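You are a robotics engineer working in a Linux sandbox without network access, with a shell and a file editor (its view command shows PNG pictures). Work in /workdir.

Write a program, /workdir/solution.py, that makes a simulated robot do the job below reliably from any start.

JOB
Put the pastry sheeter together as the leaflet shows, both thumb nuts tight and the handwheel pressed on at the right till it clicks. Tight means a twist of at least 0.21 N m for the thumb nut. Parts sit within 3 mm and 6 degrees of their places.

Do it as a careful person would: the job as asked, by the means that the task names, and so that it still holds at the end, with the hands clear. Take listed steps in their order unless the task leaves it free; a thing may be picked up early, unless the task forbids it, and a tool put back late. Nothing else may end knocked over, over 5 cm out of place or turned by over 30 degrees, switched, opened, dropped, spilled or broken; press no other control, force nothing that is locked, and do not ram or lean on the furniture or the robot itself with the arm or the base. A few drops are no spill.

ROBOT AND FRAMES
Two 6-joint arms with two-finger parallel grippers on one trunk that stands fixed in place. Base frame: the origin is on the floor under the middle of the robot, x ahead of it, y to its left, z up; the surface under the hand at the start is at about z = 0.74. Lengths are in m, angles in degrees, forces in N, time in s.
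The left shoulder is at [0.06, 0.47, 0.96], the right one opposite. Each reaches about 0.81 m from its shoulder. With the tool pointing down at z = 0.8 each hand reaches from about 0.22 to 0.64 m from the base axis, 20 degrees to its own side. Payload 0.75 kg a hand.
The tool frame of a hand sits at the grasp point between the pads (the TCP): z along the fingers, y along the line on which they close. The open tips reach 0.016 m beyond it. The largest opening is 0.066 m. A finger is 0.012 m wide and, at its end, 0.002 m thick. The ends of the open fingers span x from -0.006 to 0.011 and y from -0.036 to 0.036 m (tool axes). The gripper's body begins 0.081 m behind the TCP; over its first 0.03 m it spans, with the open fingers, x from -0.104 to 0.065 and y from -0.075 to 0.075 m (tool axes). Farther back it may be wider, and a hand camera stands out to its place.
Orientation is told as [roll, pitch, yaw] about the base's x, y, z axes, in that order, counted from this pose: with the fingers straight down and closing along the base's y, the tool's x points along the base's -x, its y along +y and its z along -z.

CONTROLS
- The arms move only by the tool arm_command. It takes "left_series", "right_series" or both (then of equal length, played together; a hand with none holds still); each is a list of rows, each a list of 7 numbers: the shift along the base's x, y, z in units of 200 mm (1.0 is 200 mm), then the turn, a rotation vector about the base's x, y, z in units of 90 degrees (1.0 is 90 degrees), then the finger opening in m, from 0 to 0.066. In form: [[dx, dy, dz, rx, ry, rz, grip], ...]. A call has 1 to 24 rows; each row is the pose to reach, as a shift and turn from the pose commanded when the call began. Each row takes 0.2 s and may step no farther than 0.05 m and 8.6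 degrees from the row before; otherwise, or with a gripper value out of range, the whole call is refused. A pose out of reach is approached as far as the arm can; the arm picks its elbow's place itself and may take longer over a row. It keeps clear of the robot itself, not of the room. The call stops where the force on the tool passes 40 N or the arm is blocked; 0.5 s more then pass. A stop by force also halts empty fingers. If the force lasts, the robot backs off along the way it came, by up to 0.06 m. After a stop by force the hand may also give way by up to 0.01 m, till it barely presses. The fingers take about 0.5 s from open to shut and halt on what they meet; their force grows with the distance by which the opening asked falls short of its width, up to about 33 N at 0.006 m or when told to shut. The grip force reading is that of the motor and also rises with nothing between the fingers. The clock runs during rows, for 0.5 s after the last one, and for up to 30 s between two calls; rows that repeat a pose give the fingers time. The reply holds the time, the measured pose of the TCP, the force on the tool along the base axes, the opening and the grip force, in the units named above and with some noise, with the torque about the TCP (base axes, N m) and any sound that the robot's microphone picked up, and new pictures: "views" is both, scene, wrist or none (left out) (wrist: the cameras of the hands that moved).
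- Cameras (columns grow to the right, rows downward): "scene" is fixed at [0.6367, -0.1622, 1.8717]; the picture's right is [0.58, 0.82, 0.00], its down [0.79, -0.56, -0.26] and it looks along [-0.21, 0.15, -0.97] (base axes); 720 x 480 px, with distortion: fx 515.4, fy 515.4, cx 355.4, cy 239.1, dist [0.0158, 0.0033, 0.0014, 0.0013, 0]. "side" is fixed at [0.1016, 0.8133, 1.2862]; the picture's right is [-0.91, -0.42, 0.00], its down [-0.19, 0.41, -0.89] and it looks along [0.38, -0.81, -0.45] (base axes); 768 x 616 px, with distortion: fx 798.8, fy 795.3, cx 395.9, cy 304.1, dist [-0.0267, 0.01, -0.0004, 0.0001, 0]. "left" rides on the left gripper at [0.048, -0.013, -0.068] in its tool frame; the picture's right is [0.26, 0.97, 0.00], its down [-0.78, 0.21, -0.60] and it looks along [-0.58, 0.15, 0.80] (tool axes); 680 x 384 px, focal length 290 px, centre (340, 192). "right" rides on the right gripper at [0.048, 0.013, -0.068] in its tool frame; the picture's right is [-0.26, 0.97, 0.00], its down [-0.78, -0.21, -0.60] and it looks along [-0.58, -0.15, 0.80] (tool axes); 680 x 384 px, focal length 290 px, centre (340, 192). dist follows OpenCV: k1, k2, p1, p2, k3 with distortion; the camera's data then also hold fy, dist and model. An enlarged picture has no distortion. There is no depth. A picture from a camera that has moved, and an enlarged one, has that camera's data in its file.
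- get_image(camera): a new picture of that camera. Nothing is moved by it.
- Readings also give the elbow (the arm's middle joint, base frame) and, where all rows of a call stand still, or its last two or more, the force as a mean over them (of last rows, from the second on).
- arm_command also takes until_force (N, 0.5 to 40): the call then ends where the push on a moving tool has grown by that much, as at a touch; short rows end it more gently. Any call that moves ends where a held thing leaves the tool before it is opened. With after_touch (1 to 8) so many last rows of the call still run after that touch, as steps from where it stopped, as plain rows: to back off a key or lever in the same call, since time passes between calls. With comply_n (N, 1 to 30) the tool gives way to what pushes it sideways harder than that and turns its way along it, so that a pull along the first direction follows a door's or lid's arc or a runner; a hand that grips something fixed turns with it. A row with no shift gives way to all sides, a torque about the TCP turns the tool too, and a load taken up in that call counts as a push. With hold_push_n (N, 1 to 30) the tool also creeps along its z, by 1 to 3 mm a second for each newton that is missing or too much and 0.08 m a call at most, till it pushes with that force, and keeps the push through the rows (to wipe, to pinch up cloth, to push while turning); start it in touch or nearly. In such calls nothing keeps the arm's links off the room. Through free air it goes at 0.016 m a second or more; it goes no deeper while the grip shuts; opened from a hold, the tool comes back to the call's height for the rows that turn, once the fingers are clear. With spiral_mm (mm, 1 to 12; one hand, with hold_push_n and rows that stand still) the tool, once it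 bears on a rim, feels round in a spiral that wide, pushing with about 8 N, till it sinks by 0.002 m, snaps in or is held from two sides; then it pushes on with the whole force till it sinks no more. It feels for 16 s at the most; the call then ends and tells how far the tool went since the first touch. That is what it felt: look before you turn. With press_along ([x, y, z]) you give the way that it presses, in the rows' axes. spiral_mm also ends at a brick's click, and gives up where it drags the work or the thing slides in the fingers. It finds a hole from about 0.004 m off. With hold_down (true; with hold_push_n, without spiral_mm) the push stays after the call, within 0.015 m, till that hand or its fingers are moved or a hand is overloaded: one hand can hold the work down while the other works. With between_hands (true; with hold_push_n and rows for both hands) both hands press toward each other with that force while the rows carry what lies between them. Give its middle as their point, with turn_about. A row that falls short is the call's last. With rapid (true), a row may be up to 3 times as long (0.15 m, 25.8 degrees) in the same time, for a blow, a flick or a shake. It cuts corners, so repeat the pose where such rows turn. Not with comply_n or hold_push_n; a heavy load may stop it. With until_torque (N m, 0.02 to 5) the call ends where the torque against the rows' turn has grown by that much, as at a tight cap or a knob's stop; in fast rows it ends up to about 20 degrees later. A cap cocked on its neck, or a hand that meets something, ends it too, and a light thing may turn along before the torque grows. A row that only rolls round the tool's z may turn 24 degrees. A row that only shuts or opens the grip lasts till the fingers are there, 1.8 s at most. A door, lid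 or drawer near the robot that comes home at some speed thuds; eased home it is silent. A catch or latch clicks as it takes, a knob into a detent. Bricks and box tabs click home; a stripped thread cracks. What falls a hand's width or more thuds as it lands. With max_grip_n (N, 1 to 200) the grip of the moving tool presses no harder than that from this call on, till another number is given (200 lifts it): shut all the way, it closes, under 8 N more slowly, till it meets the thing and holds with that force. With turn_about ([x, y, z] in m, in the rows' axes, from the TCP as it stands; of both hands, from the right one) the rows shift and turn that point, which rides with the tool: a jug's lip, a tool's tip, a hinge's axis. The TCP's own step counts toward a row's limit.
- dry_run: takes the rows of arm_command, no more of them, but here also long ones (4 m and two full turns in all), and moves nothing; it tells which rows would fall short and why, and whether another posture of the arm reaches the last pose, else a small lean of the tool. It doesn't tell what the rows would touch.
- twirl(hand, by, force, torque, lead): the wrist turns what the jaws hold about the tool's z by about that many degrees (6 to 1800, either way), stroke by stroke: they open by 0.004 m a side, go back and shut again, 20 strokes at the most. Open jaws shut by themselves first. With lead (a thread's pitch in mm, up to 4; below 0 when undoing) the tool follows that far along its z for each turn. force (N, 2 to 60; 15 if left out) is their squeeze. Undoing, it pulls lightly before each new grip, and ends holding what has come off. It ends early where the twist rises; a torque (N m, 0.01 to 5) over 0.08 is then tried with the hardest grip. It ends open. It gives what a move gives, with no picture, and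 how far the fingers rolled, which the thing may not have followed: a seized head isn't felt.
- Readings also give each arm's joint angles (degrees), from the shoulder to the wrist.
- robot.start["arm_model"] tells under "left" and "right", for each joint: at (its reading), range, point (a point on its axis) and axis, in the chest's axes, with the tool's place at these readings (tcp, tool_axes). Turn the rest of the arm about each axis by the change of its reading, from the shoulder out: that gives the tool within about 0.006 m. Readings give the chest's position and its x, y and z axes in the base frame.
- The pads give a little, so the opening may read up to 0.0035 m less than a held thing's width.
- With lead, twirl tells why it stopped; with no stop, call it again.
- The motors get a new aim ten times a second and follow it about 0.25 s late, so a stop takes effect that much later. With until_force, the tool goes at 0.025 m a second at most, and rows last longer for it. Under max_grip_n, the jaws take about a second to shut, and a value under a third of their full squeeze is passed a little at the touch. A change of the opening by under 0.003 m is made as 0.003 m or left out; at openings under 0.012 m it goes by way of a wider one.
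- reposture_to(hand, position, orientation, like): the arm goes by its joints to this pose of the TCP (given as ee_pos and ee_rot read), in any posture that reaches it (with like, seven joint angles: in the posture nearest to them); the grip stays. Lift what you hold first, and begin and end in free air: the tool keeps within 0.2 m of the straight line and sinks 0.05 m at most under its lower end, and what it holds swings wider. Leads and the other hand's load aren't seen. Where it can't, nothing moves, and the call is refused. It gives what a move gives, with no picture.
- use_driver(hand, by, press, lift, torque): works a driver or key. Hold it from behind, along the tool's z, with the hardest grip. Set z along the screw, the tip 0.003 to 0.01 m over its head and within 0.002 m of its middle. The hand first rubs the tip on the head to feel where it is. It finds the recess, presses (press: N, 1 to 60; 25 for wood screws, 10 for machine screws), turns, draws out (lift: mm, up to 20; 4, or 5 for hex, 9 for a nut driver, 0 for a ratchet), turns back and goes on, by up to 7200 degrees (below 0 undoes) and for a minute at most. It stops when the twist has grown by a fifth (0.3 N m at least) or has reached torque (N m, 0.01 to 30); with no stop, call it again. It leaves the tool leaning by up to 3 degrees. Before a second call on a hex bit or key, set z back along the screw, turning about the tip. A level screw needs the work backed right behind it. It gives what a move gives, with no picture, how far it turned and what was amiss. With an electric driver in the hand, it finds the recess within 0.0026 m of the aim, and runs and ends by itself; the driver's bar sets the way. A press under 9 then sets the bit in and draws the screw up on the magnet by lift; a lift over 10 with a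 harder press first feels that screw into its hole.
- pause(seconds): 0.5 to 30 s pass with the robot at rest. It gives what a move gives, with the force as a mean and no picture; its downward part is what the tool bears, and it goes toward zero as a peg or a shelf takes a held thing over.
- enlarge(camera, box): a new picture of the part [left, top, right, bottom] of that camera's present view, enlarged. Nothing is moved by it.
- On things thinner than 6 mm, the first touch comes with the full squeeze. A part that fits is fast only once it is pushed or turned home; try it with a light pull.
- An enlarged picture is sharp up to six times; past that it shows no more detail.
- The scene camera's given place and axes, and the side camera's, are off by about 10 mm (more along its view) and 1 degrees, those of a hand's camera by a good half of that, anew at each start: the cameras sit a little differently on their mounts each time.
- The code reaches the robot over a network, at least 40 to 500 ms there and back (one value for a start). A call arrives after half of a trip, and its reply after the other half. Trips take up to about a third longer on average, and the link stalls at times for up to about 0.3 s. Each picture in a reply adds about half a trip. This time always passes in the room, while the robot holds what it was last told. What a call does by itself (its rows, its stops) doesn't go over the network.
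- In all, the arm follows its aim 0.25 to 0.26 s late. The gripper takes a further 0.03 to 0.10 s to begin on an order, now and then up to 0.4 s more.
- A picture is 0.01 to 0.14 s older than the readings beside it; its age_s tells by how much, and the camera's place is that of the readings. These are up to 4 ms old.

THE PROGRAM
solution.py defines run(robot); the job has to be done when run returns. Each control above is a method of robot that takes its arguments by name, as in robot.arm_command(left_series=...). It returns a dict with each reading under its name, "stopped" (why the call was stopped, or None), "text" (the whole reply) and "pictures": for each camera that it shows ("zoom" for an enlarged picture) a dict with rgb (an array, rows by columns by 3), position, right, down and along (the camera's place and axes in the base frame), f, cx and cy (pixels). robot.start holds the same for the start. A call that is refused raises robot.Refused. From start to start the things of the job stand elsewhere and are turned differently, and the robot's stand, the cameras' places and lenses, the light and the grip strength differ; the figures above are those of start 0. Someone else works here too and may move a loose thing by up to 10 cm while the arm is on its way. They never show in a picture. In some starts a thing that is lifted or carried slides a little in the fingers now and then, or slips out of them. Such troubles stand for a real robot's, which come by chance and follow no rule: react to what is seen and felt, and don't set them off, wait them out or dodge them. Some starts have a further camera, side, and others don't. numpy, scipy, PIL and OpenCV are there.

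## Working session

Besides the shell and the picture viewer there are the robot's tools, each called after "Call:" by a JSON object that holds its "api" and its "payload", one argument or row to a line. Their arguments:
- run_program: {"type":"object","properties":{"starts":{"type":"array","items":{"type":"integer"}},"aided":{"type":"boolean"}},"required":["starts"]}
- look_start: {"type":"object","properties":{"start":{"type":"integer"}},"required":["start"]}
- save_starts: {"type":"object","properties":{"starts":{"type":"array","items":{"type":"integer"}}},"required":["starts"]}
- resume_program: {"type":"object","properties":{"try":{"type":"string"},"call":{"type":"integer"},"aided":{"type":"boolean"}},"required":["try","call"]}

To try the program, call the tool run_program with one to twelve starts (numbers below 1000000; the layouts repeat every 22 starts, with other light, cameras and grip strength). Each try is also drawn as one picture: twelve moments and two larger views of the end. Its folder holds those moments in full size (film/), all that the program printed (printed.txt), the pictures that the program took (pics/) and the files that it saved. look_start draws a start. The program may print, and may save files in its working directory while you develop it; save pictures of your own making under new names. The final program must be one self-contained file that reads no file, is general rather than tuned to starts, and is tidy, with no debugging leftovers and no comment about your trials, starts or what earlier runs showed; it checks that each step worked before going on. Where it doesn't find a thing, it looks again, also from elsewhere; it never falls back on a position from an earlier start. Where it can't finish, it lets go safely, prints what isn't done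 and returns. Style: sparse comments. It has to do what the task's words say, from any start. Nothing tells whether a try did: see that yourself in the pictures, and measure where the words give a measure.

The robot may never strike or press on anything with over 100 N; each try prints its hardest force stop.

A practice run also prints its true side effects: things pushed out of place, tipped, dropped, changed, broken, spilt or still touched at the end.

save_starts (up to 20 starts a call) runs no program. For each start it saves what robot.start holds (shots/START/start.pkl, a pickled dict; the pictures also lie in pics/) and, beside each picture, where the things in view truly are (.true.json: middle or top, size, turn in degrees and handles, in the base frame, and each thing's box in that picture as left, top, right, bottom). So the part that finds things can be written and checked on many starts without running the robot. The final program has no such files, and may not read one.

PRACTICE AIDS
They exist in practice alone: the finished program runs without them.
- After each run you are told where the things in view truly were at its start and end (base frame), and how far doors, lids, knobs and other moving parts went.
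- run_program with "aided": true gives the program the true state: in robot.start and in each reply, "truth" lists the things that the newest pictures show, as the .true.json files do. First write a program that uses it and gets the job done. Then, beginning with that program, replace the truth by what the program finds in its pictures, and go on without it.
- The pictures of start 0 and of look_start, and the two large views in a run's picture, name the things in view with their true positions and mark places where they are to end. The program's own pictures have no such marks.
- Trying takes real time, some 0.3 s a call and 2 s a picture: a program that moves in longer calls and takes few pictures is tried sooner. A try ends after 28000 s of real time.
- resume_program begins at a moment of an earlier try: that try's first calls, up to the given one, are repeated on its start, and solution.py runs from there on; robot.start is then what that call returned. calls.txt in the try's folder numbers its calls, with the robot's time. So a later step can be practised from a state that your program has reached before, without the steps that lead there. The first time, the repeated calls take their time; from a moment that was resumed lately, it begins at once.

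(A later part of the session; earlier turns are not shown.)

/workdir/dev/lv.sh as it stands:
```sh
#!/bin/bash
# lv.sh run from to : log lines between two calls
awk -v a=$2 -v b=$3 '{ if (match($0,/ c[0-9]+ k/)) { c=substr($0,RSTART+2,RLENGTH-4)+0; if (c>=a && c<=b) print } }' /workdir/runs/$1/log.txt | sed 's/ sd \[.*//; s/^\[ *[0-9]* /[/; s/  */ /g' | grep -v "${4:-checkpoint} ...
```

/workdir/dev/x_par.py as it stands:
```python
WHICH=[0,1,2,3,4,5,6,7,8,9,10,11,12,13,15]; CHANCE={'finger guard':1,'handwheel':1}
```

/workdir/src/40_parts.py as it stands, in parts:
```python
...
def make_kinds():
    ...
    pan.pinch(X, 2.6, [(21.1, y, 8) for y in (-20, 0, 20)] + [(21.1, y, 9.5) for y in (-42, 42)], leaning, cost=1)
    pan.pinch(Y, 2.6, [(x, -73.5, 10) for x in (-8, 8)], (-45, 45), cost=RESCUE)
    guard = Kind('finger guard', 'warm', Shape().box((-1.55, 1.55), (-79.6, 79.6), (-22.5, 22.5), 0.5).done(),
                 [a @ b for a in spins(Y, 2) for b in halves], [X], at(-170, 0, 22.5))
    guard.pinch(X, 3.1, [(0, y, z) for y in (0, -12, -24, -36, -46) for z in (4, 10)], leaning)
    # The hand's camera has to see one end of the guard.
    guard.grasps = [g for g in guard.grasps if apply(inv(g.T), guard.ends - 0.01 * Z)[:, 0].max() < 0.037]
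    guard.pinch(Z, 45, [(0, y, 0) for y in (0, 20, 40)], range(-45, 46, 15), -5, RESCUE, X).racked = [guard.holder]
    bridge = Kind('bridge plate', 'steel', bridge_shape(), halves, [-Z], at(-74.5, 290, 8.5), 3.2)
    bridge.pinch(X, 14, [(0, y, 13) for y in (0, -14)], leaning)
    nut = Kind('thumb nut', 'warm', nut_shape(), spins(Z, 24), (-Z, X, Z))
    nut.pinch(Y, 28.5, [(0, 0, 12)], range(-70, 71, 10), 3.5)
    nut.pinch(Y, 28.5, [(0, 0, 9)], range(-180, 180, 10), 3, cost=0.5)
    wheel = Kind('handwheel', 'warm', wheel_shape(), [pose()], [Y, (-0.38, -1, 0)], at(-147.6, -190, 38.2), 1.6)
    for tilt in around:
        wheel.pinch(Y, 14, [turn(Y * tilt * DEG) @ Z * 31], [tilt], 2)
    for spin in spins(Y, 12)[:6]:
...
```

```bash
cd /workdir; X='sight\|checkpoint\|sheeter\|above\|peck\|down \|inspect\|at grasp\|==\|overview\|adrift'; dev/lv.sh 033_start91 83 135 "$X" 175 | head -14; echo; dev/lv.sh 033_start90 305 330 "$X" 150 | head -9;echo; dev/lv.sh 033_start93 243 280 "$X" 150 | head -12; echo;  dev/lv.sh 033_start101 320 345 "$X" 150 | head -6
```

```text
[c83 k36] INJECT flour pan p=[ 5.6 -223.2 132.7] r=[ 6.7 -6.5 -59.1]
[c84 k36] ! arm_command None ['heard: thud']
[c84 k36] TROUBLE injected drop
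[c91 k39] examine scene lying [ 50. -196. 8.] [('flour pan', 0.6)] p=[ 19.7 -214.8 -0.4] r=[ -0. 0. 134.1]
[c91 k39] plan flour pan: right g65 w45 cost 2.4 via 0 [0.2, 1.9] tilt [0, 7] open 58 rel 1 
[c93 k39] recheck flour pan 0.54 0.54 n 273 p=[ 22.2 -215.5 1.8] r=[ -0.9 0.3 132.7] by [ 2.42 -0.56 2.27]
[c93 k39] lying 0.53 rank 1.24 vs 1.26 p=[ 23.7 -214.7 0. ] r=[ -0.5 0.1 132.8]
[c96 k40] shut 44.9 of 44.8 force 32.7 [ 0.67 0.64 0.88 0.15 -0.13 -0.07]
[c98 k40] feel 0.78 n 323 slip 4 [ 4.21 -0.02 -15.57 8.64 10.45 1.43] sway [0. 0. 0. 0. 0. 0.]
[c99 k42] TROUBLE there is no room to leave the flour pan
[c101 k42] feel 0.79 n 324 slip 1 [-0.02 -0.07 0.01 0.09 -0.03 -0.12] sway [0. 0. 0. 0. 0. 0.]
[c102 k44] TROUBLE there is no room to leave the flour pan
[c104 k44] feel 0.80 n 321 slip 1 [-0.01 -0.07 -0.02 0.06 -0.01 -0.15] sway [0. 0. 0. 0. 0. 0.]
[c105 k46] TROUBLE there is no room to leave the flour pan

[c305 k113] INJECT wooden roller p=[100.1 288.1 103.3] r=[ -1.1 -19. 0.6]
[c306 k113] ! arm_command None ['heard: thud']
[c306 k113] TROUBLE injected drop
[c313 k115] confirm wooden roller 0.03 0.00 n 420 p=[ 90.6 290.1 22.5] r=[-0. -0. 0.8]
[c314 k117] examine scene tumbled [ 10. -335. 19.] [('wooden roller', 0.14)] p=[ 2.6 -347.2 20.2] r=[-3.2 1.1 0.1]
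[c315 k118] examine scene tumbled [-61. 20. 23.] [('wooden roller', 0.0)] None
[c316 k119] examine scene tumbled [-59. -35. 23.] [('wooden roller', 0.0)] None
[c317 k120] examine scene tumbled [102. 287. 8.] [('wooden roller', 0.01)] p=[137.1 242.7 18.7] r=[ -1. -2.1 133.6]
[c320 k120] confirm wooden roller 0.06 0.00 n 371 p=[ 90.7 290.9 21.8] r=[ 0.2 -0. -1.5]

[c243 k91] INJECT steel roller p=[ 27. 65.6 227.3] r=[ -3.3 -27.4 -0.3]
[c244 k91] ! arm_command None ['heard: thud']
[c244 k91] TROUBLE injected drop
[c251 k93] confirm steel roller 0.05 0.00 n 532 p=[ 9.3 292.2 22.9] r=[0.3 0. 0.2]
[c252 k95] examine scene lying [ 4. -302. 8.] [('steel roller', 0.31)] p=[ -7.4 -307.6 20. ] r=[ 0. 1.4 179.8]
[c253 k96] examine scene lying [ 4. -302. 8.] [('dough table', 0.68)] p=[ 3.3 -299.7 -0.9] r=[0.5 0.3 0.6]
[c254 k97] examine scene tumbled [27. 58. 28.] [('steel roller', 0.29)] p=[85.1 49.1 68.1] r=[-71.8 -86.1 -98.9]
[c257 k97] confirm steel roller 0.03 0.00 n 270 p=[ 9.1 292.9 22.6] r=[-0. -0. 1.9]
[c257 k99] examine left tumbled [27. 58. 28.] [('steel roller', 0.3)] p=[ 9.6 92.1 170.1] r=[94.9 29.7 28.8]
[c260 k99] confirm steel roller 0.11 0.00 n 221 p=[ 8.5 290.3 22. ] r=[-0. -0. 0.8]
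[c260 k101] examine left tumbled [27. 58. 28.] [('steel roller', 0.05)] p=[26.9 50.4 34.9] r=[ -0.3 -1.6 160.4]
[c264 k101] confirm steel roller 0.07 0.02 n 137 p=[ 7.1 290.5 22.5] r=[0.1 0. 0.3]

[c320 k122] INJECT wooden roller p=[ 29.5 55.4 280.7] r=[ 5. -32.7 -32.5]
[c321 k122] TROUBLE injected drop
[c328 k124] confirm wooden roller 0.06 0.00 n 406 p=[ 90.8 292.3 22.7] r=[-0.1 0. -0.7]
[c329 k126] examine scene lying [174. -6. 8.] [('wooden roller', 0.56)] p=[176.9 -15.2 4.4] r=[-0. 0. -0.1]
[c332 k126] recheck wooden roller 0.85 0.85 n 405 p=[177.8 -15.3 4. ] r=[0.1 0. 0.5] by [ 0.9 -0.1 -0.38]
[c332 k127] TROUBLE no grasp takes the wooden roller to its place
```

```bash
cd /workdir; X='sight\|checkpoint\|sheeter\|above\|peck\|down \|inspect\|==\|overview\|adrift\|injected\|thud'; for a in "92 521 570" "94 645 665" "95 603 650" "98 545 590" "101 486 520"; do set -- $a; dev/lv.sh 033_start$1 $2 $3 "$X" 135 | sed 's/finger guard//' | head -9; echo; done
```

```text
[c521 k186] feel 0.76 n 85 slip 1 [-0.18 0.17 -0.01 -0.04 -0.05 -0.18] sway [0. 0. 0. 0. 0. 0.]
[c521 k187] INJECT  p=[-167.9 2. 62.1] r=[ 0. -0.2 0.1]
[c529 k189] confirm  0.05 0.00 n 172 p=[-168.3 -1.1 22.4] r=[ 0. -0.1 -0.1]
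[c530 k191] examine scene lying [-228. -92. 8.] [('', 0.38)] p=[-249.5 -80.5 -13.4] r=[ 0.1 90.1 -0. ]
[c531 k192] examine scene tumbled [-58. -23. 87.] [('', 0.39)] p=[ -5.5 -20.9 225.2] r=[ 3.4 -163.8 49.1]
[c532 k193] examine scene tumbled [-60. 30. 86.] [('', 0.5)] p=[-47. -10.3 154.4] r=[ 33.6 -74.8 -38.2]
[c533 k194] examine scene tumbled [-228. -92. 8.] [('', 0.45)] p=[-242.1 -78.5 13.3] r=[ 13.1 -87.3 -22.8]
[c534 k195] examine scene tumbled [-168. 2. 8.] [('', 0.4)] p=[-183. -51.6 174.8] r=[ 0.7 -129.2 123.8]
[c538 k195] confirm  0.03 0.00 n 248 p=[-169.9 -2. 22.5] r=[-0. -0. 0.1]

[c645 k212] INJECT  p=[-165.4 3. 81.2] r=[ 2.1 2.9 -179.6]
[c654 k214] confirm  0.04 0.00 n 170 p=[-169.7 0. 22.5] r=[-0. 0.1 0.1]
[c655 k216] examine scene lying [-136. -4. 8.] [('', 0.84)] p=[-137.5 1.6 0.6] r=[ 0.3 90. 0.4]
[c658 k216] recheck  0.83 0.83 n 195 p=[-139.8 2.2 0.7] r=[-0. 90.2 0.2] by [-2.29 0.6 0.02]
[c658 k217] TROUBLE no grasp takes the  to its place
[c664 k218] recheck  0.91 0.91 n 244 p=[-137.7 1.4 0.9] r=[-0.2 89.8 0.2] by [ 2.14 -0.81 0.23]
[c664 k219] TROUBLE no grasp takes the  to its place

[c603 k219] INJECT  p=[-167.4 4.8 82.3] r=[ 1.8 -1.4 0.2]
[c611 k221] confirm  0.03 0.00 n 216 p=[-169.5 1. 22.5] r=[-0. -0.1 -0. ]
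[c612 k223] examine scene tumbled [-61. 2. 86.] [('', 0.47)] p=[ -9.4 -27.4 228.5] r=[124.3 4.8 -9.8]
[c613 k224] examine scene tumbled [64. 26. 86.] [('', 0.56)] p=[23.4 8.6 76.9] r=[124.7 3.8 -5.9]
[c618 k224] recheck  0.67 0.51 n 145 p=[22.7 12.7 79.3] r=[138.6 2.6 -7.9] by [-0.73 4.09 2.35]
[c618 k224] lying 0.00 rank 0.00 vs 1.07 None
[c618 k224] tumbled 0.40 rank 0.92 vs 1.07 p=[ 24.2 -7.1 118.7] r=[123.4 1. -5.2]
[c618 k225] plan : right g25 w3 cost 7.1 via 0 [2.5, 3.8] tilt [20, 60] open 16 rel 17 
[c624 k225] recheck  0.76 0.00 n 172 p=[21.3 15.2 72.3] r=[136.6 -0.4 -1.8] by [-1.42 2.49 -6.95]

[c545 k216] INJECT  p=[-167.2 -7.6 84.2] r=[ -1.3 3.4 180. ]
[c553 k218] confirm  0.04 0.00 n 222 p=[-168.3 0.2 22.4] r=[-0. -0.1 -0.4]
[c554 k220] examine scene tumbled [-59. 17. 87.] [('', 0.41)] p=[ -4.1 8.5 185.9] r=[113.1 2.4 -7.1]
[c555 k221] examine scene tumbled [-58. -36. 86.] [('', 0.47)] p=[-17.1 9.2 188.3] r=[ -4.2 -158.6 -67.5]
[c556 k222] examine scene tumbled [ 62. -34. 83.] [('', 0.55)] p=[ 26.6 -4.8 125.1] r=[ -3. -160.8 -71.4]
[c559 k222] recheck  0.69 0.52 n 175 p=[ 25.9 -0.7 125.5] r=[ -2.3 -161.3 -68.1] by [-0.64 4.07 0.43]
[c559 k222] lying 0.00 rank 0.00 vs 1.12 None
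[c559 k222] tumbled 0.51 rank 1.11 vs 1.12 p=[ -4.5 -19. 164.4] r=[ 7.1 -157.4 49.9]
[c559 k223] plan : left g4 w3 cost 11.5 via 0 [6.9, 4.4] tilt [15, 60] open 16 rel 17 

[c486 k189] INJECT  p=[-137.8 -13.3 111.9] r=[ -2.1 4.5 179.5]
[c494 k191] confirm  0.10 0.00 n 132 p=[-171.6 -0. 22.5] r=[ 0. -0.3 0.2]
[c495 k193] examine scene lying [-140. 10. 8.] [('', 0.15)] p=[-121.8 -12.3 1.6] r=[-0.2 90. 0.2]
[c496 k194] examine scene lying [-142. -46. 8.] [('', 0.16)] p=[-190.8 -25.1 1.7] r=[-69.9 68.9 70.3]
[c497 k195] examine scene tumbled [-58. 20. 84.] [('', 0.54)] p=[-16.2 -3.3 79.2] r=[126.5 2.6 -4. ]
[c500 k195] recheck  0.58 0.00 n 161 p=[ 0.8 11.3 67.3] r=[118.2 0.3 0.9] by [ 17.06 14.53 -11.88]
[c500 k195] lying 0.00 rank 0.00 vs 0.00 None
[c500 k195] tumbled 0.44 rank 0.97 vs 0.00 p=[-16.3 -12.5 109.4] r=[ 0.2 -162.4 71.4]
[c500 k196] plan : left g23 w3 cost 2.7 via 0 [0.4, 1.4] tilt [48, 0] open 16 rel 2 
```

```bash
cd /workdir; X='sight\|checkpoint\|sheeter\|above\|peck\|down \|inspect\|==\|overview\|adrift\|injected\|thud\|confirm'; for a in "90 694 712" "93 644 665" "94 877 915" "95 875 945"; do set -- $a; dev/lv.sh 033_start$1 $2 $3 "$X" 140 | sed 's/bridge plate//; s/handwheel//' | head -19; echo; done
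```

```text
[c694 k338] INJECT  p=[-55. 288.4 127.3] r=[-16.2 -0.9 178.3]
[c704 k342] examine scene lying [ 26. 278. 8.] [('', 0.26)] p=[ 8.7 289.1 0.2] r=[-0. -0.1 9. ]
[c705 k343] examine scene lying [ 0. 388. 8.] [('', 0.11)] p=[ 0.2 341.6 -0. ] r=[ 0. -0.1 9.8]
[c707 k345] examine scene tumbled [ 26. 278. 8.] [('', 0.84)] p=[ 17.2 292.6 23.3] r=[ 13.8 -155.3 1.6]
[c709 k345] recheck  0.82 0.82 n 219 p=[ 15.3 291.3 28.3] r=[ 13.3 -155.1 2. ] by [-1.97 -1.39 5.12]
[c709 k346] TROUBLE no grasp takes the  to its place

[c644 k273] INJECT  p=[-33.1 33.7 408.6] r=[-14.8 -10.9 3.3]
[c654 k278] examine scene tumbled [-36. 38. 148.] [('', 0.67)] p=[-20.2 -2.4 332.8] r=[ 58.4 40.9 100.3]
[c659 k278] recheck  0.58 0.58 n 230 p=[-34.1 -4.9 326.5] r=[ 60.4 38.6 105.4] by [-13.97 -2.4 -6.19]
[c659 k278] lying 0.00 rank 0.00 vs 1.32 None
[c659 k279] TROUBLE no grasp takes the  to its place
[c665 k280] recheck  0.47 0.35 n 485 p=[-36.7 -6.2 324.8] r=[ 84. 32. 109.3] by [-1.43 -2.51 -4.61]
[c665 k280] lying 0.00 rank 0.00 vs 0.89 None
[c665 k280] tumbled 0.71 rank 1.72 vs 0.89 p=[-39.4 -4.5 402.3] r=[ -77.7 29.3 -119.6]
[c665 k281] TROUBLE no grasp takes the  to its place

[c885 k275] examine scene lying [-156. -148. 8.] [('', 0.79)] p=[-153.1 -150.3 19.3] r=[ 50.5 -86.8 -65.9]
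[c885 k275] plan : right g209 w22 cost 21.5 via 1 [0.1, 1.4, 0.0, 3.9] tilt [23, 60] open 35 rel 0 p=[-147.6 -190. 38.2] r=[173.9 -
[c885 k275] plan : right g209 w22 cost 21.5 via 1 [0.1, 1.4, 0.0, 3.9] tilt [23, 60] open 35 rel 0 p=[-147.6 -190. 38.2] r=[173.9 -
[c888 k275] recheck  0.73 0.73 n 558 p=[-152.8 -154.1 17. ] r=[ 50.7 -88.1 -64.8] by [ 0.5 -3.97 -2.24]
[c891 k276] at grasp [ 1.49 -0.52 -0.46 0.18 0.01 0.15]
[c892 k276] shut 0.0 of 22.0 force 26.1 [ 3.51 0.6 1.18 0.44 -0.26 -0.17]
[c894 k276] TROUBLE the fingers missed the 
[c895 k277] plan : right g125 w22 cost 21.7 via 1 [0.2, 1.4, 0.2, 3.9] tilt [21, 60] open 35 rel 0 p=[-147.6 -190. 38.2] r=[ 90. -0
[c895 k277] plan : right g125 w22 cost 21.7 via 1 [0.2, 1.4, 0.2, 3.9] tilt [21, 60] open 35 rel 0 p=[-147.6 -190. 38.2] r=[ 90. -0
[c900 k277] recheck  0.75 0.75 n 595 p=[-149.9 -149.7 17.4] r=[ 46.7 -83.5 -67.2] by [2.04 4.53 0.46]
[c903 k278] at grasp [-0.05 -0.05 -1. -0.08 0.1 -0.24]
[c904 k278] shut 0.0 of 22.0 force 25.6 [ 1.26 1.83 0.86 0.38 -0.16 0.17]
[c906 k278] TROUBLE the fingers missed the 
[c907 k279] plan : right g69 w22 cost 21.8 via 1 [0.4, 1.4, 0.0, 3.9] tilt [33, 60] open 35 rel 0 p=[-147.6 -190. 38.2] r=[ 0. 0. 1
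[c907 k279] plan : right g69 w22 cost 21.8 via 1 [0.4, 1.4, 0.0, 3.9] tilt [33, 60] open 35 rel 0 p=[-147.6 -190. 38.2] r=[ 0. 0. 1
[c910 k279] recheck  0.76 0.76 n 421 p=[-148.8 -141.9 17.5] r=[ 45.3 -76.7 -72.5] by [0.25 8.42 0.02]
[c912 k280] at grasp [ 0.89 -0. -0.16 -0.17 -0.03 0.08]
[c913 k280] shut 0.0 of 22.0 force 25.7 [ 1.06 -0.32 -0.57 -0.26 -0.02 0.14]
[c915 k280] TROUBLE the fingers missed the 

[c883 k297] examine scene lying [-144. -246. 8.] [('', 0.76)] p=[-139.6 -237.6 18.5] r=[85.6 30.9 65.7]
[c883 k297] plan : right g97 w22 cost 23.8 via 1 [0.1, 3.0, 0.0, 4.7] tilt [21, 60] open 35 rel 0 p=[-147.6 -190. 38.2] r=[ 46.6 -0
[c883 k297] plan : right g97 w22 cost 23.8 via 1 [0.1, 3.0, 0.0, 4.7] tilt [21, 60] open 35 rel 0 p=[-147.6 -190. 38.2] r=[ 46.6 -0
[c885 k297] recheck  0.77 0.77 n 472 p=[-140.9 -238.4 19.4] r=[84.3 31. 65.6] by [-1.22 -0.95 0.91]
[c887 k298] at grasp [-1.32 0.11 0.96 -0.21 0.23 -0.4 ]
[c888 k298] shut 19.9 of 22.0 force 32.9 [-1.5 0.5 0.36 -0.01 0.16 -0.05]
[c891 k298] feel 0.85 n 681 slip 1 [ 0.18 -0.31 -0.11 0.43 -0.55 0.22] sway [0. 0. 0. 0. 0. 0.]
[c892 k300] plan : right g210 w22 cost 15.0 via 1 [2.8, 0.0, 4.7] tilt [59] open 35 rel 0 p=[-147.6 -190. 38.2] r=[ 46.6 -0. 173.9]
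[c896 k300] feel 0.87 n 666 slip 1 [ 0.01 0.03 0. -0.07 -0.11 -0.07] sway [0. 0. 0. 0. 0. 0.]
[c903 k302] plan : right g27 w14 cost 5.2 via 0 [0.0, 4.7] tilt [15, 60] open 20 rel 5 
[c907 k302] recheck  0.75 0.75 n 541 p=[-148. -189.9 37.8] r=[ -34.3 0. -176.5] by [-0.34 -0.62 -0.38]
[c909 k303] at grasp [ 0.47 0.45 1.65 -0.01 -0.36 0.21]
[c910 k303] shut 13.4 of 14.0 force 33.0 [ 0.1 0.86 1.16 0.18 -0.16 0.28]
[c913 k303] feel 0.87 n 536 slip 1 [-0.03 0.07 -0.19 -0.52 -0.01 -0.23] sway [0. 0. 0. 0. 0. 0.]
[c914 k305] plan : right g210 w14 cost 4.5 via 0 [4.5] tilt [60] open 20 rel 5 
[c918 k306] feel 0.86 n 521 slip 1 [-0.06 -0.02 0.22 -0.04 -0.04 -0.13] sway [0. 0. 0. 0. 0. 0.]
[c933 k313] TROUBLE the  does not sit right
[c940 k317] examine scene lying [ 10. -116. 8.] [('', 0.0)] None
[c941 k318] examine scene tumbled [ 63. -30. 87.] [('', 0.32)] p=[ 50.5 6.1 215.1] r=[-17.4 24.6 89.7]
```

```bash
cd /workdir; ls; wc -l src/*; cat dev/mk.sh; cat dev/x_go.py
```

```text
__pycache__
dev
pics
runs
sheet.py
shots
solution.py
src
src_bak_032
src_bak_ctx_0118
src_bak_ctx_0235
src_bak_ctx_0345
start0
v
    93 src/00_math.py
    27 src/05_dbg.py
   165 src/10_shape.py
   261 src/20_vision.py
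   134 src/30_kin.py
    61 src/35_hand.py
   305 src/40_parts.py
    77 src/50_terrain.py
   389 src/60_arm.py
   287 src/70_find.py
   184 src/80_cell.py
   254 src/85_plan.py
   239 src/88_handling.py
   284 src/90_job.py
  2760 total
#!/bin/bash
# mk.sh extra files... -> solution.py (dev build)
cd /workdir; (echo 'import os; os.environ.setdefault("OPENBLAS_NUM_THREADS","1")'; cat src/*.py dev/harness.py "$@") > solution.py; python3 -m py_compile solution.py
run = harness(run)
```

```bash
cd /workdir; cat src/70_find.py
```

```text
# ---------------------------------------------------------------- finding things

MAT_TOP = 0.755


def plan_view(shot, view, xs, ys, z):
    """The picture as a map of the level z, with rows along xs, and which of its cells are in view."""
    grid = np.stack(np.broadcast_arrays(xs[:, None], ys[None], z), -1)
    C = apply(inv(shot.T), grid)
    uv = view.project(C).astype(np.float32)
    return cv2.remap(view.rgb, uv, None, cv2.INTER_LINEAR).astype(np.float32), view.contains(uv) & (C[..., 2] > 0)


def find_mat(shot):
    """The world's pose in the frame of shot, whose z is the base's, from the blue of the mat."""
    cell = 5 * MM
    xs, ys = np.arange(-0.1, 1.1, cell), np.arange(-0.9, 0.9, cell)
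    image, seen = plan_view(shot, shot.views[0], xs, ys, MAT_TOP)
    bright = image.min(2)
    white = np.median(image[seen & (bright >= np.percentile(bright[seen], 80))], axis=0)
    r, g, b = ((image + 8) / white).transpose(2, 0, 1)
    blue = (b > 1.3 * r) & (b > 1.08 * g) & (b > 0.25)
    votes = (seen * (blue - 0.6 * (~blue & (b > 0.55)) - 0.1 * ~blue)).astype(np.float32)
    size = tuple(round((high - low) * MM / cell) | 1 for low, high in (MAT_Y, MAT_X))
    best = 0, None
    for angle in np.arange(-60, 61):
        M = cv2.getRotationMatrix2D((len(ys) / 2, len(xs) / 2), angle, 1)
        level = cv2.warpAffine(votes, M, votes.shape[::-1], flags=cv2.WARP_INVERSE_MAP | cv2.INTER_LINEAR)
        _, share, _, (j, i) = cv2.minMaxLoc(cv2.blur(level, size, borderType=cv2.BORDER_CONSTANT))
        if share > best[0]:
            y, x = M @ [j, i, 1] * cell + [ys[0], xs[0]]
            best = share, pose([x, y, MAT_TOP], turn(Z * angle * DEG)) @ at(-np.mean(MAT_X), 0, 0)
    return best[1] if best[0] > 0.1 else None


def locate_scene(shot, others=()):
    """Settles a fixed camera whose pose is off by a little, mostly by a turn about itself."""
    prior = hinged(shot.T, np.zeros(3), stiffness([6 * MM, 6 * MM, 12 * MM], 1.0 * DEG, shot.T[:3, :3]))
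    return search(shot, [shot], [FRAME, MAT], others, prior, 5 * MM, 1500)


def beyond_mat(point):
    """How far a point lies outside the mat, and the way out over that edge."""
    gaps = np.r_[MAT_X[0] * MM - point[0], point[0] - MAT_X[1] * MM, MAT_Y[0] * MM - point[1], point[1] - MAT_Y[1] * MM]
    return gaps.max(), (-X, X, -Y, Y)[gaps.argmax()]


def settle(kind, T):
    """How a part that is level with the mat at T may come to lie: on it, off it or over its edge."""
    centre, corners = apply(T, kind.shape.centre), apply(T, kind.shape.vertices)
    gap, out = beyond_mat(centre)
    feet = (corners[corners[:, 2] < 1.5 * MM] - centre) @ out + gap
    poses = [T] if gap < 7 * MM else []
    if feet.min() < 0 and feet.max() > (0 if kind.long else 17 * MM):
        tipped = moved(GROUND.topple(kind, moved(T, 6 * MM * out)), -6 * MM * out)
        poses += [tipped] * (norm(offset(tipped, T)[3:]) > 4 * DEG).item()
    if gap > -3 * MM and feet.min() > -14 * MM or not poses:
        poses.append(moved(T, BENCH * Z))
    return poses


def resting(part, shift, angle, rise=1.0 * MM):
    """What is known of the pose of a part that lies somewhere about here."""
    rise, lean = (rise, (0.5 if part.kind.long else 1) * DEG) if part.level else (4 * MM, 8 * DEG)
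    return stiffness([shift, shift, rise], [lean, lean, angle])


def gripped(T, tool, slip, settled=False):
    """What is known of the pose T of a part between the fingers; slip widens the ways it can slide."""
    play = np.array([0.6, 0.4, 0.6, 0.6, 0.6, 0.6]) * (0.33 if settled else 1) * (1 + slip) ** 0.5
    spread = np.hypot(play, [2.5 * min(slip, 4), 0, 2.5 * min(slip, 4), 0, 5 * slip, 0])
    return hinged(T, apply(tool, 0.01 * Z), stiffness(spread[:3] * MM, spread[3:] * DEG, tool[:3, :3]))


def search_held(part, tool, shots, others, prior, grain, count):
    """Fits a held part in the hand's shot and then in a fixed camera's, if there is one.

    What the second adds is shared between the part's pose in the hand and the hand's own.
    Returns the fit, and the correction that is due to the hand."""
    near = search(part, shots[:1], [part], others, prior, grain, count, 2, 4)
    if len(shots) == 1:
        return near, pose()
    lengthwise = np.r_[near.T[:3, 1], 0, 0, 0] * 1.8 * MM
    play = np.linalg.inv(np.linalg.inv(prior) + np.outer(lengthwise, lengthwise))
    play = np.linalg.inv(play + (near.information - prior) / 4)
    doubt = play + np.linalg.inv(hinged(near.T, tool[:3, 3], stiffness(0.8 * MM, 0.25 * DEG)))
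    far = search(part, shots[1:], [part], others, np.linalg.inv(doubt), max(grain, 0.8 * MM), count, 2, 4)
    part.T = moved(near.T, play @ np.linalg.solve(doubt, offset(far.T, near.T)))
    matches = match(shots[:1], [part], others, 0.6 * MM, 4) + match(shots[1:], [Body(part.shape, far.T)], others, 0.6 * MM, 8)
    return Fit(part.T, matches, far.information), far.T @ inv(part.T)


def colours(rgb, white):
    """Which pixels could belong to the mat, and which to parts of each colour."""
    r, g, b = np.moveaxis((rgb.astype(np.float32) + 6) / (white + 6), -1, 0)
    warmth, value = np.log(r / b), np.maximum(np.maximum(r, g), b)
    green = g > 1.12 * np.maximum(r, b)
    mat = (warmth < -0.24) & ~green
    grey = ~mat & ~green & (warmth < 0.25)
    return {'mat': mat, 'green': green, 'warm': ~mat & ~green & ~grey, 'steel': grey,
            'black': grey & (value < 0.6), 'glare': grey & (value > 0.7)}


def whiteness(shot):
    """The colour of the bench and the sheeter's pale frame in this shot."""
    image, seen = plan_view(shot, shot.views[0], np.arange(-0.22, 0.3, 0.005), np.arange(-0.6, 0.6, 0.005), BENCH)
    pixels = image[seen]
    if len(pixels) < 50:
        return np.full(3, 200.0)
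    grey = pixels[np.ptp(pixels, axis=1) < 0.22 * pixels.max(1) + 1]
    if len(grey) < 50:
        return np.full(3, 200.0)
    return np.maximum(np.median(grey[grey.min(1) >= np.percentile(grey.min(1), 70)], axis=0), 110)


def silhouette(size, project, bodies):
    mask = np.zeros(size, np.uint8)
    for body in bodies:
        for corners in body.shape.corners:
            uv = np.clip(project(apply(body.T, corners)), -3000, 3000)
            cv2.fillConvexPoly(mask, cv2.convexHull(np.round(uv).astype(np.int32)), 1)
    return mask


def tint(shot, part, others):
    """The share of the part's outline in the shot that has its colour, less that of a rim around it."""
    back = inv(shot.T)
    centre = apply(back, part.centre)
    view = max(shot.views, key=lambda v: v.f * v.contains(v.project(centre)))
    step = max(int(0.5 * MM * view.f / max(centre[2], 0.02)), 1)
    rgb = cv2.blur(view.rgb, (3, 3))[::step, ::step]

    def mask(bodies):
        return silhouette(rgb.shape[:2], lambda P: view.project(apply(back, P)) / step, bodies)

    front = [b for b in list(others) + shot.covers() if b is not part and norm(b.centre - part.centre) < 0.3
             and apply(back, apply(b.T, b.shape.vertices))[:, 2].min() > 0]
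    own, free = mask([part]), mask(front) == 0
    width = 2 * max(int(3 * MM * view.f / max(centre[2], 0.02) / step), 2) + 1
    rim = cv2.dilate(own, np.ones((width, width), np.uint8)) > cv2.dilate(own, np.ones((3, 3), np.uint8))
    inside, around = rgb[(own > 0) & free], rgb[rim & free]
    if min(len(inside), len(around)) < 10:
        return 0.7
    classes = colours(inside, whiteness(shot))
    like = classes[part.kind.colour]
    if part.kind.colour == 'warm' and beyond_mat(part.centre)[0] < 0:
        like = like | classes['glare']
    if part.kind.colour == 'black':
        like = classes['steel'] & ~classes['glare']
    shaded = inside.max(1) < 0.6 * np.percentile(around.max(1), 75)
    share = min((like | shaded).mean(), 3 * like.mean() + (part.kind.colour in ('black', 'steel')))
    if part.kind.colour != 'steel' and like.any():
        usual = np.median(inside[like], axis=0) + 8
        ratio = np.log((around + 8.0) / usual)
        share -= ((np.abs(ratio.mean(1)) < 0.3) & (np.ptp(ratio, axis=1) < 0.14)).mean()
    return np.clip(1.2 * share, 0, 1)


def guesses(shot, kind, rests, place, radius, count):
    """The count turns of these rests that best match the edges around a place on the ground.

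    Each comes with its rating and the line of sight to its middle, scaled to a rise of one."""
    back = inv(shot.T)
    centre = apply(back, place)
    view = max(shot.views, key=lambda v: v.f * v.contains(v.project(centre)))
    one = Shot(shot.T, [view], shot.riders)
    grain = max(1.0 * MM if kind.small else 1.8 * MM, radius / 50)
    k = int(np.clip(np.round(np.log2(grain * view.f / max(centre[2], 0.02))), 0, 4))
    span = int(np.clip(radius * view.f / max(centre[2], 0.02) / 2 ** k, 2, 70))
    maps = np.pad(view.closeness(k), ((0, 0), (span, span), (span, span)), constant_values=0.15)
    windows = np.lib.stride_tricks.sliding_window_view(maps, (2 * span + 1,) * 2, (1, 2))
    found, chosen = [], []
    for heading in [h for rest in rests for h in kind.headings(rest, 24 if kind.small else 72)]:
        T = moved(heading, place)
        P, t = one.visible(view, Body(kind.shape, T), (), 2 ** k * (2.5 if kind.small else 4))
        if len(P) < 12:
            continue
        uv = view.project(apply(back, P))
        tangent = view.project(apply(back, P + 1e-4 * t)) - uv
        b = np.round(np.arctan2(-tangent[:, 0], tangent[:, 1]) * 8 / np.pi).astype(int) % 8
        u, v = (uv / 2 ** k + 1.5).astype(int).T
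        _, top, _, peak = cv2.minMaxLoc(windows[b, v, u].mean(0))
        middle = view.project(apply(back @ T, kind.shape.centre))
        ray = shot.T[:3, :3] @ view.rays(middle + (np.array(peak) - span) * 2 ** k)
        found.append(((top - 0.2) * len(P) ** 0.3, heading, ray / min(ray[2], -0.05)))
    for guess in sorted(found, key=lambda f: -f[0]):
        if len(chosen) < count and all(kind.likeness(guess[1], other[1])[1] > 17 * DEG for other in chosen):
            chosen.append(guess)
    return chosen


def lying(shot, kind, place, radius, others):
    """Fits of a part that lies on the mat or the bench near place."""
    eye, ground = shot.T[:3, 3], np.r_[place[:2], BENCH * (beyond_mat(place)[0] > 7 * MM)]
    found = [g for rest in kind.rests for g in guesses(shot, kind, [rest], ground, radius, 3 if kind.small else 2)]
    for rate, heading, ray in found:
        height = apply(heading, kind.shape.centre)[2] - eye[2]
        if rate > 0.55 * max(f[0] for f in found):
            for T in settle(kind, moved(heading, (eye + ray * height) * [1, 1, 0])):
                part = Part(kind, moved(T, ray * [1, 1, 0] * (apply(T, kind.shape.centre)[2] - eye[2] - height)))
                prior = resting(part, 2 * MM, (6 if kind.small else 2.5) * DEG)
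                yield part, search(part, [shot], [part], others, prior, 0.8 * MM, 600, 1, 4)


def tumbled(shot, kind, place, radius, others):
    """Fits of a part that has landed near place in any attitude, on anything."""
    eye = shot.T[:3, 3]
    depth = 0.03 * norm(place - eye) + 0.008
    rises = np.arange(-1.5 * depth, 1.5 * depth, 2.5 * MM)
    for _, heading, ray in guesses(shot, kind, kind.attitudes(), place - 0.012 * Z, radius, 10):
        centre, axes = apply(heading, kind.shape.centre), swing(Z, ray)
        part = Part(kind, moved(heading, eye + ray * (place + centre - eye - 0.012)[2] - centre))
        search(part, [shot], [part], (), hinged(part.T, part.centre, stiffness([2 * MM, 2 * MM, depth], 7 * DEG, axes)),
               1.2 * MM, 1200, 2, 4)
        free = np.array([not clashes(Part(kind, moved(part.T, ray * rise)), others, 0) for rise in rises])
        part.T = moved(part.T, ray * min(rises[1:][free[1:] & ~free[:-1]], key=abs, default=0))
        prior = hinged(part.T, part.centre, stiffness(np.array([1.5, 1.5, 3]) * MM, 3 * DEG, axes))
        yield part, search(part, [shot], [part], others, prior, 0.8 * MM, 600, 1, 4)


def appraise(shot, part, located, others, trust=0.0):
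    """The merit of a fitted part, from 0 to 1, and its rank among rival explanations.

    The colour of a part that is expected there counts at least trust."""
    merit = 0 if clashes(part, others) else located.score * max(tint(shot, part, others), trust)
    usual = 1 if part.T[2, 2] > 0.8 or part.kind.holder is not None else 0.95 if part.kind.small else 0.75
    floating = beyond_mat(part.centre)[0] > 2.5 * MM and apply(part.T, part.shape.vertices)[:, 2].min() > -6 * MM
    return merit, merit * located.count ** 0.15 * usual * (0.88 if floating else 1)


def identify(shot, kind, place, radius, others, trust=0.0, fits=lying):
    """The best explanation of the shot by a part of this kind near place: rank, merit and part."""
    near, best = [b for b in others if norm(b.centre - place) < b.shape.radius + 0.2], (0, 0, None)
    for part, located in fits(shot, kind, place, radius, near):
        merit, rank = appraise(shot, part, located, near, trust)
        if rank > best[0]:
            best = rank, merit, part
    return best


def reluctance(shot, part, T):
    """By what factor the pose T has to outrank the part's known one. Turned over, a part may look much the same."""
    turned = T[:3, 2] @ part.T[:3, 2] < -0.5
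    if not part.kind.small:
        return 1.35 if turned else 1.15
    return 1.25 if turned and abs(unit(part.centre - shot.T[:3, 3]) @ part.T[:3, 0]) > 0.85 else 1.03


def clashes(part, others, leeway=4 * MM):
    """Whether the part reaches into other things, or into the ground by more than leeway."""
    points = apply(part.T, part.kind.skin[::3])
    gaps = [MAT.distance(points + leeway * Z) + leeway / 2, points[:, 2] - BENCH + 2 * leeway]
    gaps += [other.distance(points) for other in others if other is not part and not (leeway and other is HOLDERS)
             and norm(other.centre - part.centre) < other.shape.radius + part.shape.radius]
    return any((gap < -1 * MM).mean() > 0.04 for gap in gaps)


def patches(shot, kind, known):
    """Places where the shot shows the kind's colour and nothing known, the likeliest first."""
    cell, level = 2 * MM, 8 * MM
    xs, ys = np.arange(-0.24, 0.28, cell), np.arange(-0.68, 0.68, cell)
    image, seen = plan_view(shot, shot.views[0], xs, ys, level)
    eye = shot.T[:3, 3]

    def project(P):
        P = eye + (P - eye) * (level - eye[2]) / np.minimum(P[:, 2:] - eye[2], -0.01)
        return (P[:, 1::-1] - [ys[0], xs[0]]) / cell

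    hidden = cv2.dilate(silhouette(seen.shape, project, known + shot.covers()), np.ones((3, 3), np.uint8))
    hidden[np.ix_(xs > 0.19, (ys > -0.3) & (ys < 0.22))] = 1
    on_mat = cv2.erode(silhouette(seen.shape, project, [MAT]), np.ones((7, 7), np.uint8)) > 0
    classes = colours(image, whiteness(shot))
    like = {'steel': classes['steel'] & on_mat, 'warm': classes['warm'] | classes['glare'] & on_mat}
    like = (like.get(kind.colour, classes[kind.colour]) & seen & (hidden == 0)).astype(np.float32)
    if kind.small:
        response = cv2.blur(like, (11, 11)) - 1.3 * cv2.blur(like, (35, 35))
    else:
        response = cv2.GaussianBlur(like, (0, 0), 11) - 0.3 * cv2.blur(like, (101, 101))
    response[xs < -0.228] = 0
    while True:
        _, top, _, (j, i) = cv2.minMaxLoc(response)
        if top < 0.15:
            return
        yield np.array([xs[i], ys[j], level]), top
        cv2.circle(response, (j, i), 12 if kind.small else 28, 0, -1)
```

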